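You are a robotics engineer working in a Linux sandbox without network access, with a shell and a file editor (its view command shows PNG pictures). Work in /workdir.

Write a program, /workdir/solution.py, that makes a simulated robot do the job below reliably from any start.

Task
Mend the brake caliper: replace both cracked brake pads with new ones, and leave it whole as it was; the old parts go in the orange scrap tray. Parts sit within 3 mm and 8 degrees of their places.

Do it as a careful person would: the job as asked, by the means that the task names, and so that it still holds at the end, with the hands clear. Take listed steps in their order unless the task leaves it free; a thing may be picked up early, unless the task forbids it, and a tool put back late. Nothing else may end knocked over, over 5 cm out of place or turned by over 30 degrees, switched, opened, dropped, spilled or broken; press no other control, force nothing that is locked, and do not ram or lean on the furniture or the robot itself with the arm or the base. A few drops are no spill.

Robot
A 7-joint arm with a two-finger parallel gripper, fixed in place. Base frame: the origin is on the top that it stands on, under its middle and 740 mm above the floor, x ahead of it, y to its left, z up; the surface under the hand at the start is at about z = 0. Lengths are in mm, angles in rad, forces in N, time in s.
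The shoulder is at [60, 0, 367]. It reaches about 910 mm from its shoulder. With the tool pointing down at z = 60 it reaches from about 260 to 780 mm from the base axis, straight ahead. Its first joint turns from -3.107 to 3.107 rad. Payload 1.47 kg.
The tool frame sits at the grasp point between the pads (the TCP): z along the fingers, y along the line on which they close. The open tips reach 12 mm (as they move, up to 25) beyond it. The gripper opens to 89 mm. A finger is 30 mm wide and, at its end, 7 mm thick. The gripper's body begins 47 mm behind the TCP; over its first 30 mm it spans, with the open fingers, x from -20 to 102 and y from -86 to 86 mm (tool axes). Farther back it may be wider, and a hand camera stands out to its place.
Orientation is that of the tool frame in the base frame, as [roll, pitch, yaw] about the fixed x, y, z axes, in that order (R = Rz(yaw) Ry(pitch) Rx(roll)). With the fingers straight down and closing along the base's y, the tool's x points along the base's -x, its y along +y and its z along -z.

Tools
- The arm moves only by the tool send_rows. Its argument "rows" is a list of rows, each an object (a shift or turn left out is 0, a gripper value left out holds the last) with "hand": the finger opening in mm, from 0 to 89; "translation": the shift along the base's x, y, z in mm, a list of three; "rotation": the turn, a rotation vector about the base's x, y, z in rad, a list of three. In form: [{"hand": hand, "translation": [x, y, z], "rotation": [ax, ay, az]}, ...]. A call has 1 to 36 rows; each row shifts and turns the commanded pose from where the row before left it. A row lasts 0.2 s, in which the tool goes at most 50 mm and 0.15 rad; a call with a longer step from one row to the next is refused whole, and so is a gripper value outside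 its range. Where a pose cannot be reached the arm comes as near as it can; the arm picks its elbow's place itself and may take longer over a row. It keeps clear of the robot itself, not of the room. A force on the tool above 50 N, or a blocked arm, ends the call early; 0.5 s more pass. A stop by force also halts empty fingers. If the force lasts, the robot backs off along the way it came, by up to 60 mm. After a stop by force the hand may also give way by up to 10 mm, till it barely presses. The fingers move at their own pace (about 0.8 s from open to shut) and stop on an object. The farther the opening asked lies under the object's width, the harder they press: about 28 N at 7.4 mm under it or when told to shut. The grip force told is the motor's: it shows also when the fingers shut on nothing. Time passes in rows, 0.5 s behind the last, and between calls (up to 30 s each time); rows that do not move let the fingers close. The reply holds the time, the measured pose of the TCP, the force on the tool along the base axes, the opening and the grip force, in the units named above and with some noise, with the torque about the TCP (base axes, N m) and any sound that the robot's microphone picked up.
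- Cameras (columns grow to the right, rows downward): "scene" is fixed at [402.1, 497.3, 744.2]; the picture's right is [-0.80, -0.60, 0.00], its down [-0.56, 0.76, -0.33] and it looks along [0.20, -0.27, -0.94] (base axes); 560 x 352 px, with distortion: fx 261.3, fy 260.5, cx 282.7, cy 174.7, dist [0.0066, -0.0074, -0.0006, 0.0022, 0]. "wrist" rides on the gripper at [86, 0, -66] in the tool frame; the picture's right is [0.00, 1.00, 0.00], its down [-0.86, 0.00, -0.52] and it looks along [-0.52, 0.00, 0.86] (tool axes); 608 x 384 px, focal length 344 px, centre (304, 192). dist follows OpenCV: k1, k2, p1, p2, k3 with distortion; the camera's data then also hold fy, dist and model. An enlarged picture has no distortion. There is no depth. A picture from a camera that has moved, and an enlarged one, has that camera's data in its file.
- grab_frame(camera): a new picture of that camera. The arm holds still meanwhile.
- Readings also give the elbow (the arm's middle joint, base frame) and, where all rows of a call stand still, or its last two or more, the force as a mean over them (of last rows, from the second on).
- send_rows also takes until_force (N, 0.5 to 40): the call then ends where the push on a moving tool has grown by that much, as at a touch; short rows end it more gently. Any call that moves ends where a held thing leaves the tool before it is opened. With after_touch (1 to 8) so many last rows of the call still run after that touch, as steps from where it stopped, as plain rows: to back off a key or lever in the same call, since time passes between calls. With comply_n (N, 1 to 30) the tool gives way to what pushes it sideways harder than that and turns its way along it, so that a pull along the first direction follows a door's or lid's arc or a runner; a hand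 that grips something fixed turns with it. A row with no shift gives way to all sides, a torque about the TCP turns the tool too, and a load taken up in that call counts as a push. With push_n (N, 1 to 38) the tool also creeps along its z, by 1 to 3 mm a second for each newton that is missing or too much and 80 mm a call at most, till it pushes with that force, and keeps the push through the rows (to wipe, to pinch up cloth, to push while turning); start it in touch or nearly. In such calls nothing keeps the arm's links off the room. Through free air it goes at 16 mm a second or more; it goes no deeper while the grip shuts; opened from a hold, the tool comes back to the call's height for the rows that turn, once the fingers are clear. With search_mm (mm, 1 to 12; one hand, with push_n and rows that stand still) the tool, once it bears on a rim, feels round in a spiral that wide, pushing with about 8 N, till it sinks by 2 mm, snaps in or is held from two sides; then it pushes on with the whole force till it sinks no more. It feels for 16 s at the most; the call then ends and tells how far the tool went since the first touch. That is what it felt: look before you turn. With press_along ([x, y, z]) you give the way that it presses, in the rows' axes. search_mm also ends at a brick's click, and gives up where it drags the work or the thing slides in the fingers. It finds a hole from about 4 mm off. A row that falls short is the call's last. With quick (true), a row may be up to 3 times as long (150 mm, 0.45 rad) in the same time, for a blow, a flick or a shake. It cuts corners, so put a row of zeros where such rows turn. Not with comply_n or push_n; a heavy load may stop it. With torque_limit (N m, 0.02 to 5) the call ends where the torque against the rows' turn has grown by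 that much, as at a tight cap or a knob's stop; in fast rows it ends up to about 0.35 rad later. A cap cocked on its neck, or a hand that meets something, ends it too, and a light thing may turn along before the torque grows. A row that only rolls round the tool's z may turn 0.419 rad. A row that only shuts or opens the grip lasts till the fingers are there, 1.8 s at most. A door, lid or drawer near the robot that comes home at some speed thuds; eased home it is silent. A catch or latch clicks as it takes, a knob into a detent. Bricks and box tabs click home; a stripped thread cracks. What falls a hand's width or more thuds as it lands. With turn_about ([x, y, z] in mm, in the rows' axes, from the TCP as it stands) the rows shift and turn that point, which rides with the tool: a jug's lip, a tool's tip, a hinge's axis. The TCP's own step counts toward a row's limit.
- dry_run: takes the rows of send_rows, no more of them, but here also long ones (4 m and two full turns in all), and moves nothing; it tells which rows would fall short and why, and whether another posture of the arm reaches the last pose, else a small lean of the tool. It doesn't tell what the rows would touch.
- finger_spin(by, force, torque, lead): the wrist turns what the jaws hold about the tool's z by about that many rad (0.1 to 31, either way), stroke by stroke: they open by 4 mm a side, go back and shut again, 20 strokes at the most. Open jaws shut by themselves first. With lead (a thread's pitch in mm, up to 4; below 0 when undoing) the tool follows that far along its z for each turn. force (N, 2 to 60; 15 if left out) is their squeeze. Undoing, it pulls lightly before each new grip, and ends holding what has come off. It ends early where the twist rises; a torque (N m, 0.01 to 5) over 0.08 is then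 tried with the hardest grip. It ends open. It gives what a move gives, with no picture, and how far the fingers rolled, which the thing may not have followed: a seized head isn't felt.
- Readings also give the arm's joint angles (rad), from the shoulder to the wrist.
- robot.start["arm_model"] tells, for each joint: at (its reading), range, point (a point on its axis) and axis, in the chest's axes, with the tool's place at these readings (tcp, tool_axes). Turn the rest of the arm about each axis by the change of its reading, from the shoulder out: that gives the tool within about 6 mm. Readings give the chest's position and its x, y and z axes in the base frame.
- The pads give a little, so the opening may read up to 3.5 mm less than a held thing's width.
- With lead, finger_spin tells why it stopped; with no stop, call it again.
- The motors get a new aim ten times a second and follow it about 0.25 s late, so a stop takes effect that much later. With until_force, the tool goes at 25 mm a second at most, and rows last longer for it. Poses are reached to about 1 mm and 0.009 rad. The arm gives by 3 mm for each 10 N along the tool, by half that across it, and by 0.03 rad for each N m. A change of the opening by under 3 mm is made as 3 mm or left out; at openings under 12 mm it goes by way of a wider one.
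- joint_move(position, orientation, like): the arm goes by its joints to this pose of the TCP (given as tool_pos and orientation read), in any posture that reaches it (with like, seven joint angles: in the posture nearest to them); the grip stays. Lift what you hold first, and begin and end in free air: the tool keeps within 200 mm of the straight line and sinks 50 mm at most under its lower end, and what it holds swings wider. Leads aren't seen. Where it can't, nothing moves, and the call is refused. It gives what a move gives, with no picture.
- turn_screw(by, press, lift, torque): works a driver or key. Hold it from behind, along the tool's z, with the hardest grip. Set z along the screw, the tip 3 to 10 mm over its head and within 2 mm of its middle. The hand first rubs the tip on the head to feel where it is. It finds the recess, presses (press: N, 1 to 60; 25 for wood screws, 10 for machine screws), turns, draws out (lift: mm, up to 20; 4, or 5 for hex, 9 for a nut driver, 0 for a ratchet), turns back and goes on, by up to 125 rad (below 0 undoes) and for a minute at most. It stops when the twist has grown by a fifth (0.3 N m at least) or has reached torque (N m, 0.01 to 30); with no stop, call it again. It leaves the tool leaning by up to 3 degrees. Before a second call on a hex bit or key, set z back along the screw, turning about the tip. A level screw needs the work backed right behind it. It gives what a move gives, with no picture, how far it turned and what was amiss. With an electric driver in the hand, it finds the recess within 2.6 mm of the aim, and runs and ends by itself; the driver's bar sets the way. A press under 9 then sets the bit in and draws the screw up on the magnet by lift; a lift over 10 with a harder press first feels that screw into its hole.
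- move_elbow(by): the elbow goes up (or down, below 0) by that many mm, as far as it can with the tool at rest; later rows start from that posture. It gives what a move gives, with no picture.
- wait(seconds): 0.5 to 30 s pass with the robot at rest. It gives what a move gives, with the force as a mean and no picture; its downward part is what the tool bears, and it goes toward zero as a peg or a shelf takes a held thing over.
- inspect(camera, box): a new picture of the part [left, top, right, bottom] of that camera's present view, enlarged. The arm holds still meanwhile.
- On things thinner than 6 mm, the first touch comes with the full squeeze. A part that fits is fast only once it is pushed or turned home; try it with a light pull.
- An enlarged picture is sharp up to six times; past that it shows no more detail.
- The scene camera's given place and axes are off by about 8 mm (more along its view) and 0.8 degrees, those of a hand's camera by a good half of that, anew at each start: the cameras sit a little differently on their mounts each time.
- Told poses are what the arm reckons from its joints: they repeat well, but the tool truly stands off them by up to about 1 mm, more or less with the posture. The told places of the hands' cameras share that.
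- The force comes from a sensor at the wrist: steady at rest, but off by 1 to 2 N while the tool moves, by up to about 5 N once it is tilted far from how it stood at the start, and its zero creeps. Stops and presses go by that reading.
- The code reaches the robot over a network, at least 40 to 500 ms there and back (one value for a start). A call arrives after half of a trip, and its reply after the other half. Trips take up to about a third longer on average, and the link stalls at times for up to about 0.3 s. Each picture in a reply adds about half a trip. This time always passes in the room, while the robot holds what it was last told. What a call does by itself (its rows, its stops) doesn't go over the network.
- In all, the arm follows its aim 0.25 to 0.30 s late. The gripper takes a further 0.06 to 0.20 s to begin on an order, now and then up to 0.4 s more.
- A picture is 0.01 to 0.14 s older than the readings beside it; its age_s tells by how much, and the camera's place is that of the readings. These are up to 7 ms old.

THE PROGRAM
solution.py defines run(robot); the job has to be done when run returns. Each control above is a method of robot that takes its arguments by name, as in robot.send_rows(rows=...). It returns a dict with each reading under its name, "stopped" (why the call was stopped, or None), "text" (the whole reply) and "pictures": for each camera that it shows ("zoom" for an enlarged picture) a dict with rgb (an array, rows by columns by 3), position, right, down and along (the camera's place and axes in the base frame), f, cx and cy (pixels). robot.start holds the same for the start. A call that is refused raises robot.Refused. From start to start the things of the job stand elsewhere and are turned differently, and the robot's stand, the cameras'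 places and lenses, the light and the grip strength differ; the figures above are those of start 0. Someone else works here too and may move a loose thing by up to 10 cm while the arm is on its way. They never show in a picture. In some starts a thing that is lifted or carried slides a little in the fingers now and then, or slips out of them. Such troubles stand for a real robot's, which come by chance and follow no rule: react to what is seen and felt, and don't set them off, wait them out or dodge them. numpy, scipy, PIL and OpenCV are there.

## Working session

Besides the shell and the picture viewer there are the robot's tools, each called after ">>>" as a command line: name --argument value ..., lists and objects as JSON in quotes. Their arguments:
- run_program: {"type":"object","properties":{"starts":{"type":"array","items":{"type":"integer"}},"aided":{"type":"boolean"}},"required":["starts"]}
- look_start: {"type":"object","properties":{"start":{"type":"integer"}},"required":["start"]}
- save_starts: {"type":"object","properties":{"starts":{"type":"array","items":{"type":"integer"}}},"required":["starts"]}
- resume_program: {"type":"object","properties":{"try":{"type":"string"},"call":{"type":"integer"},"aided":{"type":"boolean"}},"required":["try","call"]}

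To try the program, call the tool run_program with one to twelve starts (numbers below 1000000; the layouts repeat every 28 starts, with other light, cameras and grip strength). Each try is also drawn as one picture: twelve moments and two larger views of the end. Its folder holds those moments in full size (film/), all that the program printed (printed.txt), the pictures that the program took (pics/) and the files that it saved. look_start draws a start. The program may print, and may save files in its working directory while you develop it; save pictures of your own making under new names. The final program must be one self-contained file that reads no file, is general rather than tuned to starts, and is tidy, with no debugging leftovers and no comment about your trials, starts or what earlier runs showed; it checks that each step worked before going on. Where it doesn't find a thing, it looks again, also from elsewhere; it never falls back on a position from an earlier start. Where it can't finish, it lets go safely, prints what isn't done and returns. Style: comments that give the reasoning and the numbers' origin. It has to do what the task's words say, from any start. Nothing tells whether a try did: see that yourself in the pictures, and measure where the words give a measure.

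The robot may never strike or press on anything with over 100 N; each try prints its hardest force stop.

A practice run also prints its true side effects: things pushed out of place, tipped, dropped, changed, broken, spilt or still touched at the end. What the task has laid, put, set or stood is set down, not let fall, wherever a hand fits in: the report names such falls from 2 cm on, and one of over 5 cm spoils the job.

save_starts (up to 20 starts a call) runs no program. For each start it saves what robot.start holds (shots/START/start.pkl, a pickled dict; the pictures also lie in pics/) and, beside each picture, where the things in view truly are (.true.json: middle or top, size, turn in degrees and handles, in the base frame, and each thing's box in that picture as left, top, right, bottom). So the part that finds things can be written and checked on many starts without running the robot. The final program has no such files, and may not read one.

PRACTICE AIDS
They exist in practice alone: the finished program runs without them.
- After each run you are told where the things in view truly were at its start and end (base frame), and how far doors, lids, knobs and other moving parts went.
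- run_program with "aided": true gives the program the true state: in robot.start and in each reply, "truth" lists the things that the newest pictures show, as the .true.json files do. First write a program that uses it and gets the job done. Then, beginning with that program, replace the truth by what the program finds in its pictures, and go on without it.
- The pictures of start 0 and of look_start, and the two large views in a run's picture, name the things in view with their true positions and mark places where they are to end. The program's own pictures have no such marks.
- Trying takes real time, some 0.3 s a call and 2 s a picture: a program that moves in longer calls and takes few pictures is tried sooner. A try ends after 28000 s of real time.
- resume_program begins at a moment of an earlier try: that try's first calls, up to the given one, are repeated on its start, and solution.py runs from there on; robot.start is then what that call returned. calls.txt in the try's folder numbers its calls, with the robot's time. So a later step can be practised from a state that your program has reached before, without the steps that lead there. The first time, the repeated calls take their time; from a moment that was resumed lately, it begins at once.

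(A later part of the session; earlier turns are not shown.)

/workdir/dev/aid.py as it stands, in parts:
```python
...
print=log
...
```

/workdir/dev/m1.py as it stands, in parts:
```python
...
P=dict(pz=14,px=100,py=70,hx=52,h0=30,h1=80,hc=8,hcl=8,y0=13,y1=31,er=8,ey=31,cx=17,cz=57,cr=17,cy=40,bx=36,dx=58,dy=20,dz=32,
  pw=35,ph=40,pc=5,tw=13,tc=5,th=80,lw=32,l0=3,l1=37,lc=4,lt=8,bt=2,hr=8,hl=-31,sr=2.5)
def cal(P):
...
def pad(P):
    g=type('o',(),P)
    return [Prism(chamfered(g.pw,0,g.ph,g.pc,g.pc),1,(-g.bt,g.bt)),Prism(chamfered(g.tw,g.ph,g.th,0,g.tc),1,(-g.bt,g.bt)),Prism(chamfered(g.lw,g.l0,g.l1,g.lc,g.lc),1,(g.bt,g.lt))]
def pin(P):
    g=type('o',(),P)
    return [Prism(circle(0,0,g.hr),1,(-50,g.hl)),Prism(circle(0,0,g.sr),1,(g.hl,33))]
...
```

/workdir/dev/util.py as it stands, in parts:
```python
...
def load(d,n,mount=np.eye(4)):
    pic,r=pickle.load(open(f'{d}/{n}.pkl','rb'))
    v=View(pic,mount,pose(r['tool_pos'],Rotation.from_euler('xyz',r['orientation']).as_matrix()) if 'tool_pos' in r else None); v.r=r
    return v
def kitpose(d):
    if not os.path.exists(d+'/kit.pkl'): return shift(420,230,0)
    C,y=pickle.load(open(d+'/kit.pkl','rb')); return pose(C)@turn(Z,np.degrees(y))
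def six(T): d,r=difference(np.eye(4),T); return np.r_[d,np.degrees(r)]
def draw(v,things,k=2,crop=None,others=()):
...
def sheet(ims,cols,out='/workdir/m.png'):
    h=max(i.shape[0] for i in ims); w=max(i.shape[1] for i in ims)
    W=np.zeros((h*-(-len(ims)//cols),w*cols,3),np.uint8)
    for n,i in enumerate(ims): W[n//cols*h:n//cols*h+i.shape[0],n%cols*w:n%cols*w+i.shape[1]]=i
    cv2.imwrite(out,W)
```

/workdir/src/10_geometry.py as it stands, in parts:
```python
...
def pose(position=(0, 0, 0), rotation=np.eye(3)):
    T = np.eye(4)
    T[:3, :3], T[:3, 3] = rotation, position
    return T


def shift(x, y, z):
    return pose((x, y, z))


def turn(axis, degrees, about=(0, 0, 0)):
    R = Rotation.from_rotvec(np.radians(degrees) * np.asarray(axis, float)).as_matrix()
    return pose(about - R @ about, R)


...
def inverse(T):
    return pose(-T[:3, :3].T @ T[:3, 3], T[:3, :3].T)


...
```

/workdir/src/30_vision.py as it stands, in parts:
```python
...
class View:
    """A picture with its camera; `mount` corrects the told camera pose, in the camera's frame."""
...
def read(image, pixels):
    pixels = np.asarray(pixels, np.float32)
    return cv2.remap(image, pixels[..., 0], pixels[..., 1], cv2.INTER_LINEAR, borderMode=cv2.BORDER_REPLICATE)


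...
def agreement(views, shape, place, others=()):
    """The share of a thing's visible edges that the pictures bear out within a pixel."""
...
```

View /workdir/m.png

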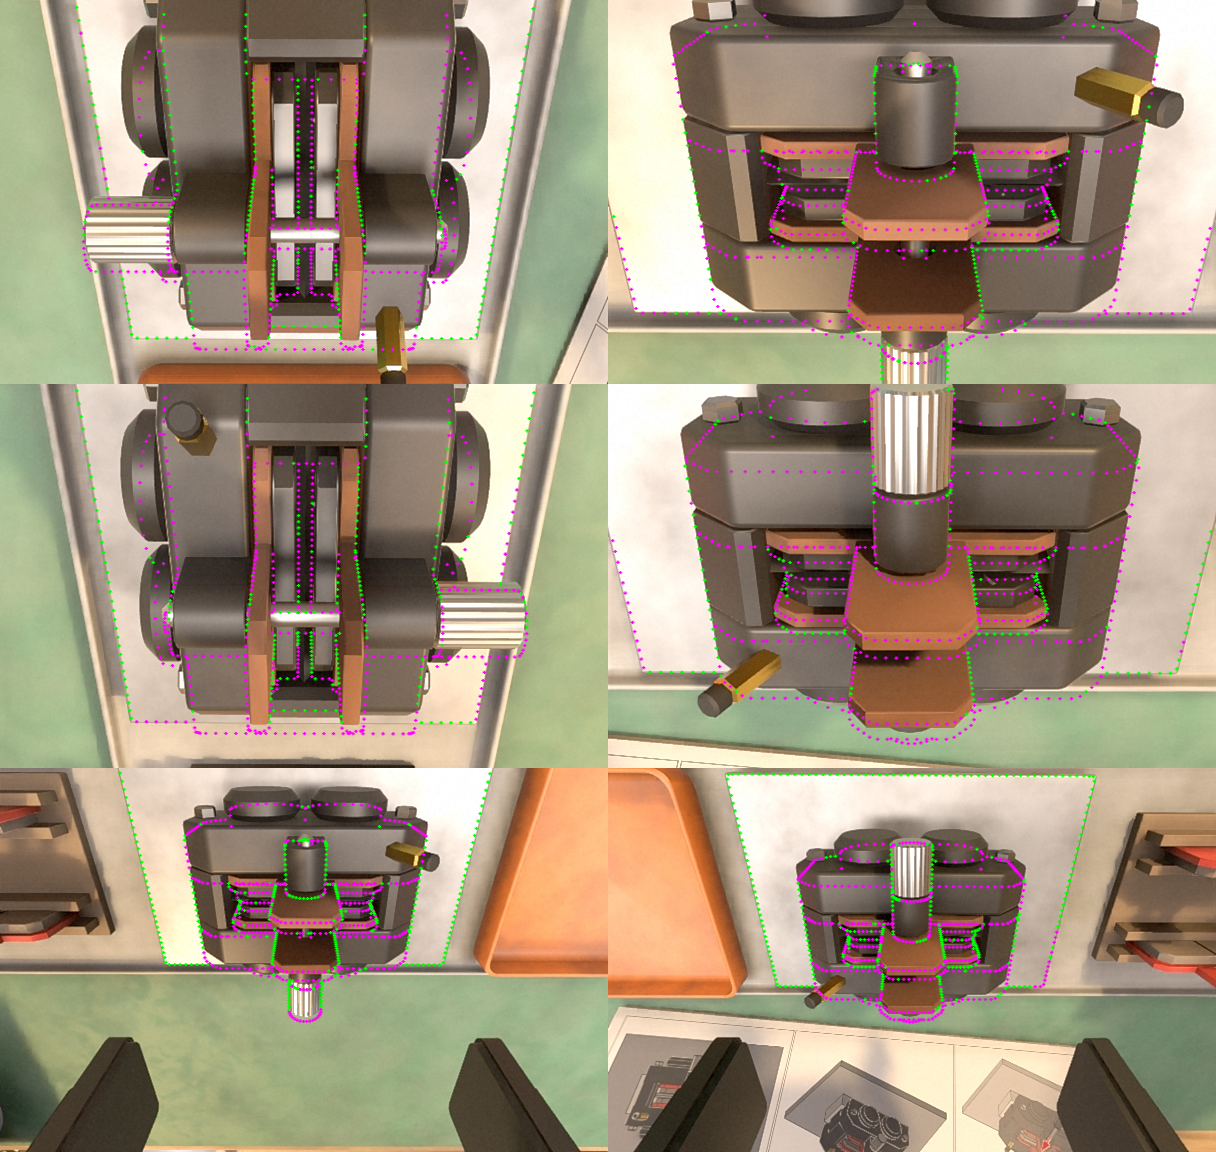

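```bash
cd /workdir; cat > dev/m2.py <<'E'
exec(open('/workdir/dev/m1.py').read().split("if __name__")[0])
ds=sorted(glob.glob('/workdir/runs/010_start*'))
for pz in (14,18,20):
    P['pz']=pz; S=cal(P); ms=[]
    for d in ds:
        K=kitpose(d); vs=[load(d,n) for n in('cal0','cal1','cal2')]
        fit(vs,S[:1],K,[1e-3]*3+[1e-6]*3,[(S[1:],K)],(12,8,6,4,3,2,2),True); ms.append(np.r_[six(vs[0].mount),agreement(vs,S[:1],K,[(S[1:],K)])])
    print(pz,np.median(ms,0),np.std(ms,0))
print(np.array(ms))
P['pz']=20
d='/workdir/runs/005_start1'; K=kitpose(d)
vs=[load(d,n) for n in('c0','c0b','c1','c2','c3','r0')]
S=cal(P)
K2=fit(vs,S[:1],K,[1e-3]*3+[1e-6]*3,[(S[1:],K)],(12,8,6,4,3,2,2),True); print(six(vs[0].mount),agreement(vs,S[:1],K2,[(S[1:],K)]))
th=lambda K:[(S,K),(pad(P),K@shift(0,-10,38)),(pad(P),K@turn(Z,180)@shift(0,-10,38)),(pin(P),K@shift(0,0,90))]
ims=[draw(load(d,n,vs[0].mount),th(K),1) for n in('c0bz2','c1z2','r0z2','c3z2')]
d=ds[0];K=kitpose(d); vs=[load(d,n) for n in('cal0','cal1','cal2')]
fit(vs,S[:1],K,[1e-3]*3+[1e-6]*3,[(S[1:],K)],(12,8,6,4,3,2,2),True)
sheet(ims+[draw(load(d,n,vs[0].mount),th(K),1) for n in('calz0','calz2')],2)
for s in range(4):
    st=pickle.load(open(f'/workdir/shots/{s}/start.pkl','rb'))
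    print((inverse(pose(st['tool_pos'],Rotation.from_euler('xyz',st['orientation']).as_matrix()))@View(st['pictures']['wrist']).told)[:3].round(4).tolist())
E
python3 dev/m2.py
```

```text
14 [-1.24 -4.07  0.56 -0.25  0.08  0.23  0.77] [2.3  3.41 4.15 0.26 0.27 0.46 0.12]
18 [-0.95 -4.68 -3.   -0.41  0.1   0.22  0.7 ] [2.05 3.13 4.74 0.35 0.3  0.46 0.12]
20 [-0.43 -2.4  -2.96 -0.27  0.04  0.2   0.72] [2.47 3.9  5.4  0.38 0.32 0.5  0.13]
[[ -2.43  -6.8   -1.28  -0.54   0.     0.28   0.93]
 [ -1.27  -1.94  -0.36  -0.28   0.08   0.44   0.94]
 [ -2.21   1.43  -5.21  -0.27   0.15  -0.51   0.6 ]
 [ -0.5   -1.24  -3.7   -0.08  -0.29   0.97   0.87]
 [  4.2   -2.86  -6.29  -1.13  -0.35  -0.35   0.67]
 [  1.26  -7.86  -7.34  -0.95   0.21  -0.     0.7 ]
 [  1.26  -8.93   1.83  -0.51  -0.35   0.54   0.6 ]
 [  3.01  -4.55   7.03   0.18  -0.68  -0.71   0.55]
 [ -0.36   1.72 -11.78  -0.15  -0.     0.32   0.85]
 [ -5.03  -1.72 -10.65   0.05   0.5    0.83   0.74]
 [  1.71   3.83   3.66  -0.02   0.27   0.11   0.85]
 [ -1.66  -6.46  -2.21  -0.43   0.13  -0.21   0.65]]
[-0.79  1.1   6.98 -0.07  0.18 -0.06] 0.8401585204755614
[[0.0004, -0.856, -0.5169, 86.6999], [1.0, 0.0003, 0.0003, -0.2909], [-0.0002, -0.5169, 0.856, -66.6998]]
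[[0.0002, -0.856, -0.517, 86.3997], [1.0, 0.0004, -0.0003, 0.5785], [0.0005, -0.517, 0.856, -66.9998]]
[[-0.0005, -0.8555, -0.5178, 86.5001], [1.0, -0.0001, -0.0007, -0.2251], [0.0006, -0.5178, 0.8555, -66.9001]]
[[0.0007, -0.856, -0.517, 86.3342], [1.0, 0.0006, 0.0005, 0.2023], [-0.0001, -0.517, 0.856, -66.8274]]
```

View /workdir/m.png

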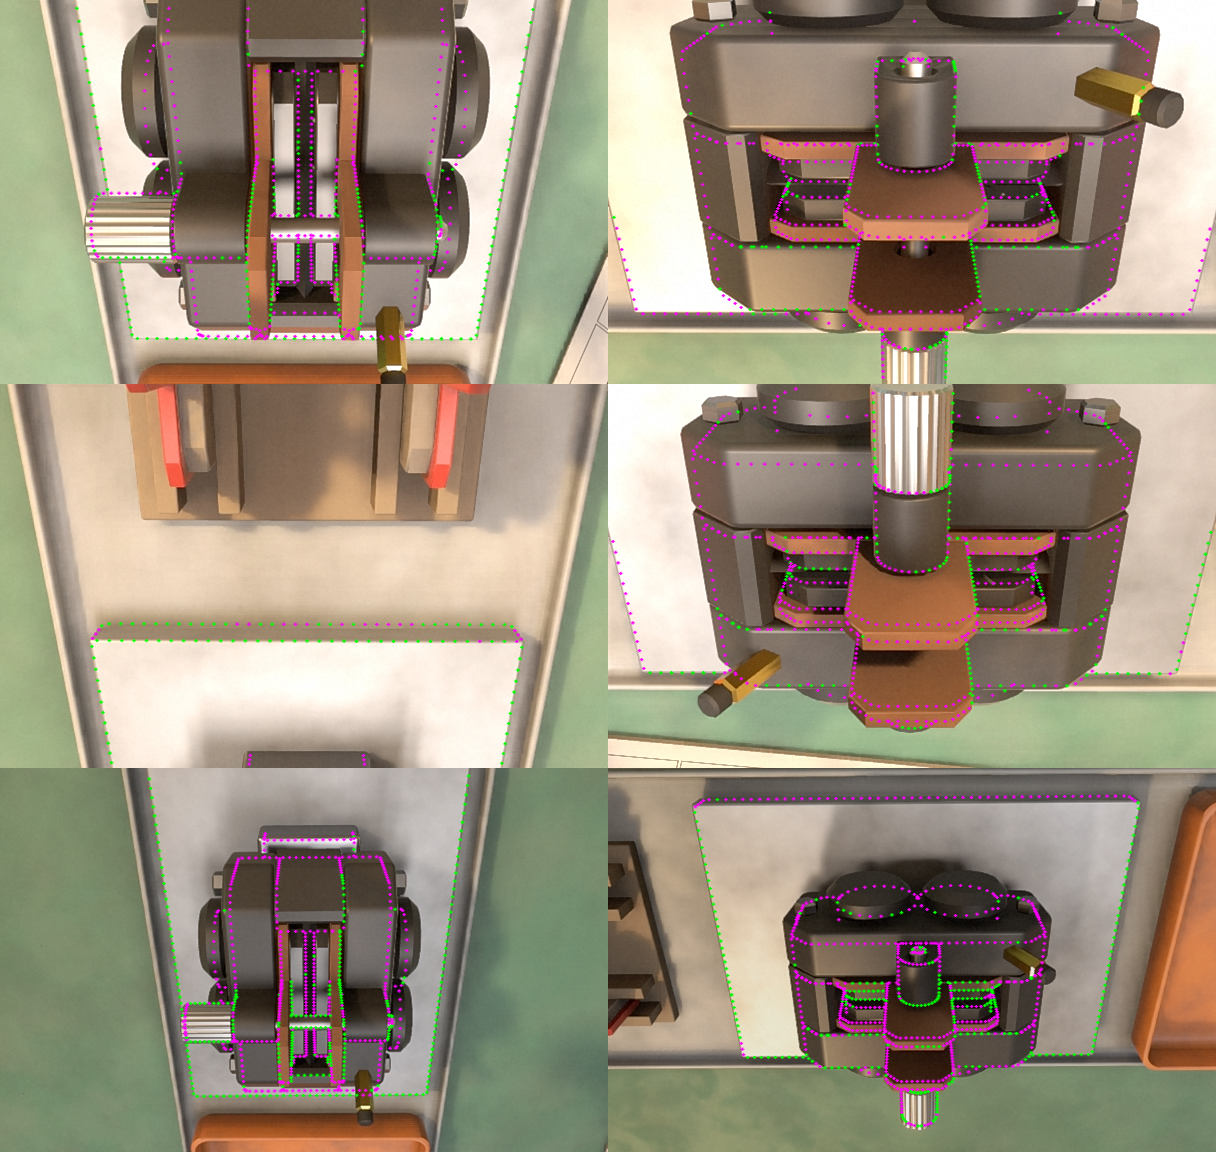

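```bash
cd /workdir && ls && ls dev src runs && cat src/10_geometry.py src/30_vision.py
```

```text
dev
m.png
m0.png
m1.png
mont.py
pics
runs
shots
slide.py
solution.py
src
start0
summ.py
tab.py
dev:
aid.py
base.py
e1.py
e2.py
e3.py
e4.py
e5.py
e6.py
e7.py
m1.py
m2.py
util.py

runs:
002_start1
004_start1
005_start1
006_start1
007_start1
007_start15
007_start2
007_start23
008_start23
009_start15
009_start2
009_start23
009_start3
010_start0
010_start10
010_start11
010_start12
010_start13
010_start14
010_start4
010_start5
010_start6
010_start7
010_start8
010_start9

src:
10_geometry.py
30_vision.py
import cv2
import numpy as np
from scipy.spatial import ConvexHull
from scipy.spatial.transform import Rotation

X, Y, Z = np.eye(3)


class Trouble(Exception):
    """A step that could not be done, even after trying again."""


# ---------------------------------------------------------------- poses (4 x 4, mm)

def pose(position=(0, 0, 0), rotation=np.eye(3)):
    T = np.eye(4)
    T[:3, :3], T[:3, 3] = rotation, position
    return T


def shift(x, y, z):
    return pose((x, y, z))


def turn(axis, degrees, about=(0, 0, 0)):
    R = Rotation.from_rotvec(np.radians(degrees) * np.asarray(axis, float)).as_matrix()
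    return pose(about - R @ about, R)


def nudge(six):
    """The pose of a shift (three numbers) and a rotation vector (three more)."""
    return pose(six[:3], cv2.Rodrigues(np.array(six[3:], float))[0])


def inverse(T):
    return pose(-T[:3, :3].T @ T[:3, 3], T[:3, :3].T)


def apply(T, points):
    return np.asarray(points, float) @ T[:3, :3].T + T[:3, 3]


def difference(A, B):
    """Shift and rotation vector, in base axes, that lead from pose A to pose B."""
    return B[:3, 3] - A[:3, 3], Rotation.from_matrix(B[:3, :3] @ A[:3, :3].T).as_rotvec()


def apart(A, B, point=(0, 0, 0)):
    """How far two poses of one thing differ: mm at the given point of it, and degrees."""
    return (np.linalg.norm(apply(A, point) - apply(B, point)),
            np.degrees(np.linalg.norm(difference(A, B)[1])))


def unit(v):
    return v / np.linalg.norm(v, axis=-1, keepdims=True)


# ---------------------------------------------------------------- shapes

class Prism:
    """A convex outline drawn out along one axis, with sample points on its edges."""

    def __init__(self, outline, axis, ends, spacing=2.0):
        outline = np.array(outline, float)
        n = len(outline)
        self.corners = np.vstack([np.insert(outline, axis, end, axis=1) for end in ends])
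        self.planes = np.unique(ConvexHull(self.corners).equations.round(6), axis=0)
        self.middle = self.corners.mean(axis=0)
        pairs = [(k + i, k + (i + 1) % n) for k in (0, n) for i in range(n)]
        pairs += [(i, i + n) for i in range(n)]
        samples = []
        for a, b in self.corners[np.array(pairs)] if spacing else ():
            faces = np.argsort(-self.heights((a + b) / 2))[:2]
            count = max(1, round(np.linalg.norm(b - a) / spacing))
            samples += [[a + (b - a) * (i + 0.5) / count, unit(b - a), *self.planes[faces, :3]]
                        for i in range(count)]
        # Each sample: its place, the edge's direction, the normals of the two faces beside it.
        self.samples = np.array(samples).reshape(-1, 4, 3)

    def heights(self, points):
        return points @ self.planes[:, :3].T + self.planes[:, 3]

    def distance(self, points):
        """Distance from the prism (a little under it off the corners); negative inside."""
        return self.heights(points).max(axis=-1)

    def hides(self, eye, points, grow):
        """Which of the lines of sight from eye to points pass through the prism."""
        at_eye, at_points = self.heights(eye) - grow, self.heights(points) - grow
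        rise = at_points - at_eye
        crossing = -at_eye / np.where(np.abs(rise) < 1e-9, 1e-9, rise)
        enters = np.where(rise <= -1e-9, crossing, 0).max(axis=1).clip(min=0)
        leaves = np.where(rise > -1e-9, crossing, 1).min(axis=1).clip(max=1)
        return enters < leaves


def box(xs, ys, zs, spacing=2.0):
    return Prism([(xs[0], ys[0]), (xs[1], ys[0]), (xs[1], ys[1]), (xs[0], ys[1])], 2, zs, spacing)


def chamfered(half, low, high, cut_low, cut_high):
    """Outline of a rectangle, +-half by low..high, with its corners cut off."""
    right = [(half - cut_low, low), (half, low + cut_low), (half, high - cut_high), (half - cut_high, high)]
    return list(dict.fromkeys(right + [(-u, v) for u, v in reversed(right)]))


def circle(u, v, radius, sides=16):
    return [(u + radius * np.cos(a), v + radius * np.sin(a)) for a in np.arange(sides) * 2 * np.pi / sides]


# ---------------------------------------------------------------- fitting shapes to pictures

class View:
    """A picture with its camera; `mount` corrects the told camera pose, in the camera's frame."""

    def __init__(self, picture, mount=np.eye(4), tool=None):
        self.rgb = np.asarray(picture["rgb"], np.uint8)
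        # The root evens out the contrast between lit and shaded parts.
        self.smooth = cv2.GaussianBlur(np.sqrt(self.rgb.astype(np.float32) + 8) * 16, (0, 0), 0.7)
        axes = np.column_stack([picture["right"], picture["down"], picture["along"]])
        self.told = pose(picture["position"], Rotation.from_matrix(axes).as_matrix())
        self.focal = np.array([picture["f"], picture.get("fy", picture["f"])])
        self.centre = np.array([picture["cx"], picture["cy"]]) - 0.5
        self.size = np.array(self.rgb.shape[1::-1])
        self.mount, self.tool = mount, tool
        self.screens = []  # (shape, pose) of what blocks this view alone: fingers, a held pad

    @property
    def camera(self):
        return self.told @ self.mount

    def project(self, points):
        p = apply(inverse(self.camera), points)
        return p[..., :2] / p[..., 2:].clip(min=1) * self.focal + self.centre

    def rays(self, pixels):
        flat = (np.asarray(pixels, float) - self.centre) / self.focal
        return unit(np.insert(flat, 2, 1, axis=-1)) @ self.camera[:3, :3].T

    def on_level(self, pixels, z):
        """Where the pixels' lines of sight meet the height z."""
        eye, rays = self.camera[:3, 3], self.rays(pixels)
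        return eye + rays * (z - eye[2]) / rays[..., 2:].clip(max=-1e-3)

    def shows(self, pixels, margin=3):
        return ((pixels > margin) & (pixels < self.size - 1 - margin)).all(axis=-1)

    def unhidden(self, points, things):
        """Which points no thing hides. Screens are grown by 2 mm, as their place is less sure."""
        free = self.shows(self.project(points))
        for grow, group in ((-0.15, things), (2.0, self.screens)):
            for shape, place in group:
                back = inverse(place)
                eye, local = apply(back, self.camera[:3, 3]), apply(back, points)
                for prism in shape:
                    free[free] = ~prism.hides(eye, local[free], grow)
        return free


def read(image, pixels):
    pixels = np.asarray(pixels, np.float32)
    return cv2.remap(image, pixels[..., 0], pixels[..., 1], cv2.INTER_LINEAR, borderMode=cv2.BORDER_REPLICATE)


def match_edges(view, shape, place, others, reach):
    """Pairs the visible edge samples with the best step in colour within `reach` pixels.

    Gives the samples (in the thing's frame), the edges' normals in the picture, the pixels
    found, and whether the step there was clear of the grain.
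    """
    samples = np.concatenate([prism.samples for prism in shape])
    to_eye = unit(apply(inverse(place), view.camera[:3, 3]) - samples[:, 0])
    facing = np.einsum("nij,nj->ni", samples[:, 2:], to_eye)
    outline = (facing.max(axis=1) > 0) & (facing.min(axis=1) <= 0)
    # A crease counts where it is sharp and neither of its faces is seen almost edge-on.
    crease = (facing.min(axis=1) > 0.25) & ((samples[:, 2] * samples[:, 3]).sum(axis=1) < 0.5)
    samples = samples[outline | crease]
    # A point just outside the edge is tested, which also drops seams between two prisms.
    outside = samples[:, 0] + 0.4 * unit(samples[:, 2] + samples[:, 3])
    samples = samples[view.unhidden(apply(place, outside), [(shape, place), *others])]
    if not len(samples):
        return np.zeros((0, 3)), np.zeros((0, 2)), np.zeros((0, 2)), np.zeros(0, bool)
    pixels = view.project(apply(place, samples[:, 0]))
    along = unit(view.project(apply(place, samples[:, 0] + 0.1 * samples[:, 1])) - pixels + 1e-9)
    normals = along[:, ::-1] * (1, -1)
    offsets = np.arange(-reach - 1, reach + 1.01, 0.5)
    lines = pixels[:, None] + offsets[:, None] * normals[:, None]
    profile = sum(read(view.smooth, lines + k * along[:, None]) for k in (-1, 0, 1)) / 3
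    step = np.linalg.norm(profile[:, 2:] - profile[:, :-2], axis=2)
    before, here, after = step[:, :-2], step[:, 1:-1], step[:, 2:]
    peaks = np.where((here >= before) & (here > after), here, 0)
    best = (np.sqrt(peaks) * np.exp(-0.5 * (offsets[2:-2] / (0.8 * reach)) ** 2)).argmax(axis=1)
    before, here, after, peak = (a[np.arange(len(best)), best] for a in (before, here, after, peaks))
    between = (0.25 * (after - before) / (2 * here - before - after + 1e-6)).clip(-0.25, 0.25)
    return samples[:, 0], normals, pixels + (offsets[2:-2][best] + between)[:, None] * normals, peak > 4


def misses(view, place, matches):
    points, normals, found, _ = matches
    return ((view.project(apply(place, points)) - found) * normals).sum(axis=1)


def agreement(views, shape, place, others=()):
    """The share of a thing's visible edges that the pictures bear out within a pixel."""
    hits = []
    for view in views:
        matches = match_edges(view, shape, place, others, 3)
        hits.extend(matches[3] & (np.abs(misses(view, place, matches)) < 1))
    return np.sum(hits) / max(len(hits), 20)


ON_BENCH = (30, 30, 1e-3, 1e-6, 1e-6, 0.3)  # leeway (mm, rad) of a thing that stands flat
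FREE = (10, 10, 10, 0.2, 0.2, 0.2)
MOUNT_LEEWAY = (4, 4, 5, 0.008, 0.008, 0.008)  # the hand camera's stated mounting error


def fit(views, shape, place, leeway, others=(), reaches=(8, 6, 4, 3, 2, 2), calibrate=False):
    """Draws a thing's pose, and with `calibrate` the camera's mount, onto the pictures' edges."""
    stiffness = 1 / np.square([*leeway, *(MOUNT_LEEWAY if calibrate else [1e-6] * 6)])
    moved = np.zeros(12)
    for reach in reaches:
        found = [match_edges(view, shape, place, others, reach) for view in views]
        for cutoff in (1.5 * reach, reach, 0.7 * reach):
            normal, gradient = np.diag(stiffness), stiffness * moved
            for view, matches in zip(views, found):
                points, normals, _, clear = matches
                miss = misses(view, place, matches)
                into_camera = inverse(view.camera) @ place
                p = apply(into_camera, points)
                across = normals * view.focal / p[:, 2:]
                by_camera = np.column_stack([across, -(across * p[:, :2]).sum(axis=1) / p[:, 2]])
                by_thing = by_camera @ into_camera[:3, :3]
                J = np.hstack([by_thing, np.cross(points, by_thing), -by_camera, -np.cross(p, by_camera)])
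                weight = clear * (1 - (miss / cutoff) ** 2).clip(min=0) ** 2  # Tukey's weights
                normal = normal + J.T @ (J * weight[:, None])
                gradient = gradient + J.T @ (miss * weight)
            change = -np.linalg.solve(normal, gradient)
            moved += change
            place = place @ nudge(change[:6])
            for view in views if calibrate else ():
                view.mount = view.mount @ nudge(change[6:])
    return place
```

```bash
cd /workdir && cat dev/base.py dev/aid.py dev/e7.py dev/util.py dev/m1.py dev/m2.py
```

```text
import numpy as np, cv2, pickle
from scipy.spatial.transform import Rotation as Rot
np.set_printoptions(precision=2,suppress=True,linewidth=170)

def Rdown(yaw=0.0):
    return Rot.from_euler('z',yaw).as_matrix() @ np.diag([-1.,1,-1])

class Kin:
    def __init__(s,start):
        m=start['arm_model']; s.m=m
        s.at=np.array(m['at']); s.pt=np.array(m['point'])+start['chest position']; s.ax=np.array(m['axis'])
        s.tcp=np.array(m['tcp'])+start['chest position']; s.R=np.array(m['tool_axes']).T; s.rng=np.array(m['range'])
    def fk(s,q):
        R=np.eye(3); t=np.zeros(3); ax=[]; pt=[]
        for i in range(7):
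            ax.append(R@s.ax[i]); pt.append(R@s.pt[i]+t)
            Q=Rot.from_rotvec(s.ax[i]/np.linalg.norm(s.ax[i])*(q[i]-s.at[i])).as_matrix()
            t=t+R@(s.pt[i]-Q@s.pt[i]); R=R@Q
        p=R@s.tcp+t; ax=np.array(ax); pt=np.array(pt)
        return p,R@s.R,np.vstack([np.cross(ax,p-pt).T,ax.T]),pt
    def ik(s,p,R):
        b=np.arctan2(p[1],p[0]-60); yaw=np.arctan2(-R[0,1],R[1,1])
        q0=np.array([b,-0.1,0,2.2,0,1.1,(b-yaw)%(2*np.pi)-np.pi]); q=q0.copy()
        for k in range(100):
            pp,RR,J,_=s.fk(q); e=np.r_[(p-pp)/300,Rot.from_matrix(R@RR.T).as_rotvec(),-0.3*q[2]]
            J=np.vstack([J[:3]/300,J[3:],0.3*np.eye(7)[2]])
            dq=np.linalg.solve(J.T@J+1e-4*np.eye(7),J.T@e); q+=dq*min(1,0.3/abs(dq).max())
            if abs(dq).max()<1e-5: break
        q[6]=(q[6]+np.pi)%(2*np.pi)-np.pi
        return q

class Arm:
    def __init__(s,robot):
        s.r=robot; s.last=robot.start
        s.p,s.R=s.meas()
        s.k=Kin(robot.start) if 'arm_model' in robot.start else None
    def meas(s):
        return np.array(s.last['tool_pos'],float),Rot.from_euler('xyz',s.last['orientation']).as_matrix()
    def say(s,p):
        l=s.last
        print('go',np.round(p,1),'->',l['tool_pos'],l['orientation'],'F',l['force'],'T',l['wrist_torque'],'op',l['opening'],l['gripper_force'],'stop',l['stopped'],'t',l['clock'],{k:v for k,v in l.items() if k not in ('stopped', 'text', 'clock', 'tool_pos', 'orientation', 'force', 'wrist_torque', 'opening', 'gripper_force', 'joint angles', 'elbow', "joints allow a turn about the tool's z of", 'chest position', 'chest axes', 'truth', 'pictures')} or '')
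    def jm(s,p,R):
        p=np.array(p,float); q=s.k.ik(p,R)
        s.last=s.r.joint_move(position=p.tolist(),orientation=Rot.from_matrix(R).as_euler('xyz').tolist(),like=q.tolist())
        s.p,s.R=p,R; s.say(p); print('   q',q,s.last['joint angles'])
    def go(s,p=None,R=None,hand=None,step=40,still=0,**kw):
        p=s.p if p is None else np.array(p,float); R=s.R if R is None else R
        d=p-s.p; rv=Rot.from_matrix(R@s.R.T).as_rotvec()
        n=max(1,int(np.ceil(np.linalg.norm(d)/step)),int(np.ceil(np.linalg.norm(rv)/0.14)))
        rows=[{'translation':(d/n).tolist(),'rotation':(rv/n).tolist()} for _ in range(n)]+[{'translation':[0,0,0]}]*still
        if hand is not None: rows[0]['hand']=hand
        while rows:
            s.last=s.r.send_rows(rows=rows[:36],**kw); rows=rows[36:]
            if s.last['stopped']: break
        s.p,s.R=p,R
        s.say(p)
        if s.last['stopped'] or np.linalg.norm(s.meas()[0]-p)>12: s.p,s.R=s.meas()
        return s.last
    def shot(s,name,cam='wrist',box=None):
        r=s.r.grab_frame(camera=cam) if box is None else s.r.inspect(camera=cam,box=[int(b) for b in box])
        pic=list(r['pictures'].values())[0] if box is None else r['pictures']['zoom']
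        cv2.imwrite(name+'.png',pic['rgb'][...,::-1]); pickle.dump((pic,{k:v for k,v in r.items() if k!='pictures'}),open(name+'.pkl','wb'))
        s.truth=r.get('truth')
        return pic
    def tr(s,*names):
        for t in s.truth or []:
            if any(n in t['name'] for n in names): print('     TRUE',{k:v for k,v in t.items() if k not in('box','size')})
    def zoom(s,name,P,z=3):
        p,R=s.meas(); C=np.array([[0,1,0],[-0.856,0,-0.517],[-0.517,0,0.856]])
        c=C@(R.T@(np.array(P)-p)-[86.7,0,-66.7]); u,v=304+343.8*c[0]/c[2],192+343.8*c[1]/c[2]
        w,h=304/z,192/z; u=np.clip(u,w,608-w); v=np.clip(v,h,384-h)
        return s.shot(name,box=[u-w,v-h,u+w,v+h])
    def look(s,eye,target,right):
        """tool pose that puts the wrist camera at eye looking at target"""
        a=np.array(target,float)-eye; a/=np.linalg.norm(a)
        r=np.array(right,float); r-=a*(r@a); r/=np.linalg.norm(r); d=np.cross(a,r)
        C=np.array([[0,1,0],[-0.856,0,-0.517],[-0.517,0,0.856]]).T
        R=np.array([r,d,a]).T@C.T
        R=Rot.from_matrix(R).as_matrix()
        return np.array(eye)-R@np.array([86.7,0,-66.7]),R
LOG=None
def log(*x):
    global LOG
    if LOG is None: LOG=open('log.txt','w')
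    LOG.write(' '.join(' '.join(str(i) for i in x).split())+'\n'); LOG.flush()
print=log
def setup(robot,C=None,yaw=0):
    a=Arm(robot)
    T=robot.start['truth']
    if C is None:
        cr=[t for t in T if 'cracked' in t['name']]; pin=[t for t in T if 'pad pin' in t['name']][0]
        yaw=np.radians(pin['yaw']); C=np.mean([t['centre'] for t in cr],0)*[1,1,0]
        if abs(yaw)>.1: C=np.array([389.1,-63.5,0])
    C=np.array(C,float)
    Q=Rot.from_euler('z',yaw).as_matrix(); W=lambda *p: C+Q@np.array(p,float)
    state=[]
    def say(p):
        l=a.last
        print('t%5.1f'%l['clock'],(Q.T@(p-C)).round(1),(Q.T@(l['tool_pos']-C)).round(1),'F',(Q.T@l.get('mean force',l['force'])).round(1),'T',Q.T@l['wrist_torque'],'op',l['opening'],l['gripper_force'],(l['stopped'] or '').replace('the force on the tool changed by as much as was asked; the commanded pose now lies on the row\'s line, as far along as the tool got','touch'),[x for x in l['text'].split('\n') if x.split(':')[0] not in l] or '',{k:v for k,v in l.items() if k not in ('stopped', 'text', 'clock', 'tool_pos', 'orientation', 'force', 'wrist_torque', 'opening', 'gripper_force', 'joint angles', 'elbow', "joints allow a turn about the tool's z of", 'chest position', 'chest axes', 'truth', 'pictures','mean force') and not k.startswith('stopped')} or '')
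        tr(l['truth'])
    def tr(T):
        new=[]
        for t in T:
            if any(n in t['name'] for n in ('pad','tray','caliper','leaflet')):
                k=(t['name'],tuple(np.round(Q.T@(t['centre']-C)).astype(int).tolist()),round(t['yaw']-np.degrees(yaw))%360,t['tilt'])
                if k not in state: print('TRUE',*k)
                new.append(k)
        state[:]=new+[k for k in state if k[0] not in [n[0] for n in new]]
    a.say=say; tr(T)
    def shot(n): a.shot(n); tr(a.truth)
    return a,W,yaw,shot,Q,C
def run(robot):
    a,W,yaw,shot,Q,C=setup(robot); h=np.pi/2
    pickle.dump((C,yaw),open('kit.pkl','wb'))
    R0=Rdown(yaw-h); X=Q[:,0]
    tilt=lambda d: Rot.from_rotvec(X*np.radians(d)).as_matrix()
    def about(p,c,d): return c+tilt(d)@(p-c),tilt(d)@R0
    b=np.arctan2(C[1],C[0]-60)
    rs=np.random.RandomState(int(a.p[0]*10))
    T=C+np.r_[rs.uniform(-60,60,2),0]
    u=np.array([np.cos(b),np.sin(b),0]); 
    a.jm(*a.look(T+[0,0,520],T,u)); a.go(still=1); shot('survey')
    for k in range(3):
        R=Rdown(yaw-k*h) if k!=1 else Rdown(yaw-2*h)
        if k==2: R=R0
        a.jm(W(0,0,225)+R[:,0]*40,R); a.go(still=1); shot(f'cal{k}'); a.zoom(f'calz{k}',W(0,0,45),1.7)
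    a.go(W(0,-20,170),hand=30,still=1); shot('close')
    a.go(W(0,-48,135))
    a.go(W(0,-48,106),step=10,until_force=5)
    a.go(hand=0,still=2)
    a.go(a.p-Q[:,1]*47,step=5,still=1,until_force=4)
    park=about(W(0,-95,106),W(0,-22,90),3.5)
    a.go(*park,still=2)
    a.go(hand=26,still=1)
    a.go(W(0,-95,160),R0)
    for s in (-1,1):
        a.jm(W(0,14*s,200),R0); a.go(hand=38,still=1); shot(f'pre{s}')
        a.go(W(0,14*s,150))
        a.go(W(0,14*s,110),step=10,until_force=5)
        a.go(hand=0,still=2)
        a.go(a.p+[0,0,50],step=8,until_force=8)
        a.go(W(0,14*s,205),still=2); shot(f'old{s}')
        a.jm(W(185,-20,205),R0); a.go(still=2); shot(f'tray{s}')
        yb=55 if s<0 else 15
        p,R=about(W(185,yb+4*s,14+72),W(185,yb,14),60)
        a.go(p+[0,0,50],R)
        a.go(p+[0,0,15]); a.go(p-[0,0,15],step=3,until_force=3)
        a.go(hand=38,still=1)
        a.go(a.p+[0,0,60]); a.go(W(185,-20,205),R0)
    for s in (-1,1):
        a.jm(W(-185,35*s+35,190),R0); a.go(hand=40,still=1); shot(f'rack{s}')
        a.go(W(-185,35*s,125))
        a.go(W(-185,35*s,84),step=10,until_force=5)
        a.go(hand=0,still=2)
        a.go(a.p+[0,0,30],step=8)
        a.go(W(-185,35*s,205),still=2)
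        a.jm(W(0,14*s,205),R0); a.go(still=2); shot(f'new{s}')
        p,R=about(W(0,14*s,110),W(0,10*s,110),-2*s)
        a.go(p+[0,0,64],R,step=4,until_force=5,still=1); shot(f'low{s}')
        a.go(a.p-[0,0,67],step=4,until_force=5)
        a.go(hand=38,still=1)
        a.go(W(0,14*s,200),R0)
    a.jm(W(0,-40,180),R0); a.go(still=1); shot('parked')
    a.go(park[0]+[0,0,30],park[1],hand=30)
    a.go(park[0],step=10,until_force=5)
    a.go(hand=0,still=2)
    a.go(W(0,-95,105.6),R0,still=2)
    a.go(a.p+Q[:,1]*50,step=4,until_force=8)
    a.go(hand=26,still=1)
    a.go(W(0,-48,170)); a.go(W(0,-20,170),still=1); shot('end')
    a.go(W(0,-130,170)); shot('away')
import pickle,glob,os,sys,time
for f in sorted(glob.glob('/workdir/src/*.py')): exec(compile(open(f).read(),f,'exec'))
np.set_printoptions(precision=2,suppress=True,linewidth=170)
def load(d,n,mount=np.eye(4)):
    pic,r=pickle.load(open(f'{d}/{n}.pkl','rb'))
    v=View(pic,mount,pose(r['tool_pos'],Rotation.from_euler('xyz',r['orientation']).as_matrix()) if 'tool_pos' in r else None); v.r=r
    return v
def kitpose(d):
    if not os.path.exists(d+'/kit.pkl'): return shift(420,230,0)
    C,y=pickle.load(open(d+'/kit.pkl','rb')); return pose(C)@turn(Z,np.degrees(y))
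def six(T): d,r=difference(np.eye(4),T); return np.r_[d,np.degrees(r)]
def draw(v,things,k=2,crop=None,others=()):
    im=cv2.resize(v.rgb,None,fx=k,fy=k,interpolation=cv2.INTER_CUBIC)[...,::-1].copy()
    im=(255*(im/255.)**0.75).astype(np.uint8)
    for i,(s,p) in enumerate(things):
        m=match_edges(v,s,p,things[:i]+things[i+1:]+list(others),3)
        ok=m[3]&(abs(misses(v,p,m))<1)
        for q,o in zip(v.project(apply(p,m[0])),ok):
            cv2.circle(im,tuple(np.round(((q+.5)*k-.5)*16).astype(int)),16,(0,255,0) if o else (255,0,255),-1,cv2.LINE_AA,4)
    return im if crop is None else im[crop[1]*k:crop[3]*k,crop[0]*k:crop[2]*k]
def sheet(ims,cols,out='/workdir/m.png'):
    h=max(i.shape[0] for i in ims); w=max(i.shape[1] for i in ims)
    W=np.zeros((h*-(-len(ims)//cols),w*cols,3),np.uint8)
    for n,i in enumerate(ims): W[n//cols*h:n//cols*h+i.shape[0],n%cols*w:n%cols*w+i.shape[1]]=i
    cv2.imwrite(out,W)
exec(open('/workdir/dev/util.py').read())
P=dict(pz=14,px=100,py=70,hx=52,h0=30,h1=80,hc=8,hcl=8,y0=13,y1=31,er=8,ey=31,cx=17,cz=57,cr=17,cy=40,bx=36,dx=58,dy=20,dz=32,
  pw=35,ph=40,pc=5,tw=13,tc=5,th=80,lw=32,l0=3,l1=37,lc=4,lt=8,bt=2,hr=8,hl=-31,sr=2.5)
def cal(P):
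    g=type('o',(),P)
    S=[box((-g.px,g.px),(-g.py,g.py),(4,g.pz),4),box((-g.dx,g.dx),(-g.dy,g.dy),(g.pz,g.dz),3)]
    for s in (-1,1):
        S+=[Prism(chamfered(g.hx,g.h0,g.h1,g.hcl,g.hc),1,(s*g.y0,s*g.y1),3),
            Prism([(s*g.bx,g.h0),(s*(g.hx-g.hcl),g.h0),(s*g.hx,g.h0+g.hcl),(s*g.hx,g.h1-g.hc),(s*(g.hx-g.hc),g.h1),(s*g.bx,g.h1)],1,(-g.y0,g.y0),3),
            Prism(circle(0,90,g.er)[:9]+[(-g.er,g.h1),(g.er,g.h1)],1,(s*g.y0,s*g.ey))]
        S+=[Prism(circle(t*g.cx,g.cz,g.cr,24),1,(s*g.y1,s*g.cy),4) for t in(-1,1)]
    return S
def pad(P):
    g=type('o',(),P)
    return [Prism(chamfered(g.pw,0,g.ph,g.pc,g.pc),1,(-g.bt,g.bt)),Prism(chamfered(g.tw,g.ph,g.th,0,g.tc),1,(-g.bt,g.bt)),Prism(chamfered(g.lw,g.l0,g.l1,g.lc,g.lc),1,(g.bt,g.lt))]
def pin(P):
    g=type('o',(),P)
    return [Prism(circle(0,0,g.hr),1,(-50,g.hl)),Prism(circle(0,0,g.sr),1,(g.hl,33))]
if __name__=='__main__':
    d='/workdir/runs/005_start1'; K=kitpose(d)
    vs=[load(d,n) for n in('c0','c0b','c1','c2','c3','r0')]
    S=cal(P)
    K2=fit(vs,S[:1],K,[1e-3]*3+[1e-6]*3,[(S[1:],K)],(12,8,6,4,3,2,2),True); print(six(vs[0].mount),agreement(vs,S[:1],K2,[(S[1:],K)]))
    th=[(S,K),(pad(P),K@shift(0,-10,38)),(pad(P),K@turn(Z,180)@shift(0,-10,38)),(pin(P),K@shift(0,0,90))]
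    sheet([draw(load(d,n,vs[0].mount),th,1) for n in('c0bz2','c1z2','c2z2','c3z2','c1','c3')],2)
    print(vs[0].r.keys())
exec(open('/workdir/dev/m1.py').read().split("if __name__")[0])
ds=sorted(glob.glob('/workdir/runs/010_start*'))
for pz in (14,18,20):
    P['pz']=pz; S=cal(P); ms=[]
    for d in ds:
        K=kitpose(d); vs=[load(d,n) for n in('cal0','cal1','cal2')]
        fit(vs,S[:1],K,[1e-3]*3+[1e-6]*3,[(S[1:],K)],(12,8,6,4,3,2,2),True); ms.append(np.r_[six(vs[0].mount),agreement(vs,S[:1],K,[(S[1:],K)])])
    print(pz,np.median(ms,0),np.std(ms,0))
print(np.array(ms))
P['pz']=20
d='/workdir/runs/005_start1'; K=kitpose(d)
vs=[load(d,n) for n in('c0','c0b','c1','c2','c3','r0')]
S=cal(P)
K2=fit(vs,S[:1],K,[1e-3]*3+[1e-6]*3,[(S[1:],K)],(12,8,6,4,3,2,2),True); print(six(vs[0].mount),agreement(vs,S[:1],K2,[(S[1:],K)]))
th=lambda K:[(S,K),(pad(P),K@shift(0,-10,38)),(pad(P),K@turn(Z,180)@shift(0,-10,38)),(pin(P),K@shift(0,0,90))]
ims=[draw(load(d,n,vs[0].mount),th(K),1) for n in('c0bz2','c1z2','r0z2','c3z2')]
d=ds[0];K=kitpose(d); vs=[load(d,n) for n in('cal0','cal1','cal2')]
fit(vs,S[:1],K,[1e-3]*3+[1e-6]*3,[(S[1:],K)],(12,8,6,4,3,2,2),True)
sheet(ims+[draw(load(d,n,vs[0].mount),th(K),1) for n in('calz0','calz2')],2)
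for s in range(4):
    st=pickle.load(open(f'/workdir/shots/{s}/start.pkl','rb'))
    print((inverse(pose(st['tool_pos'],Rotation.from_euler('xyz',st['orientation']).as_matrix()))@View(st['pictures']['wrist']).told)[:3].round(4).tolist())
```

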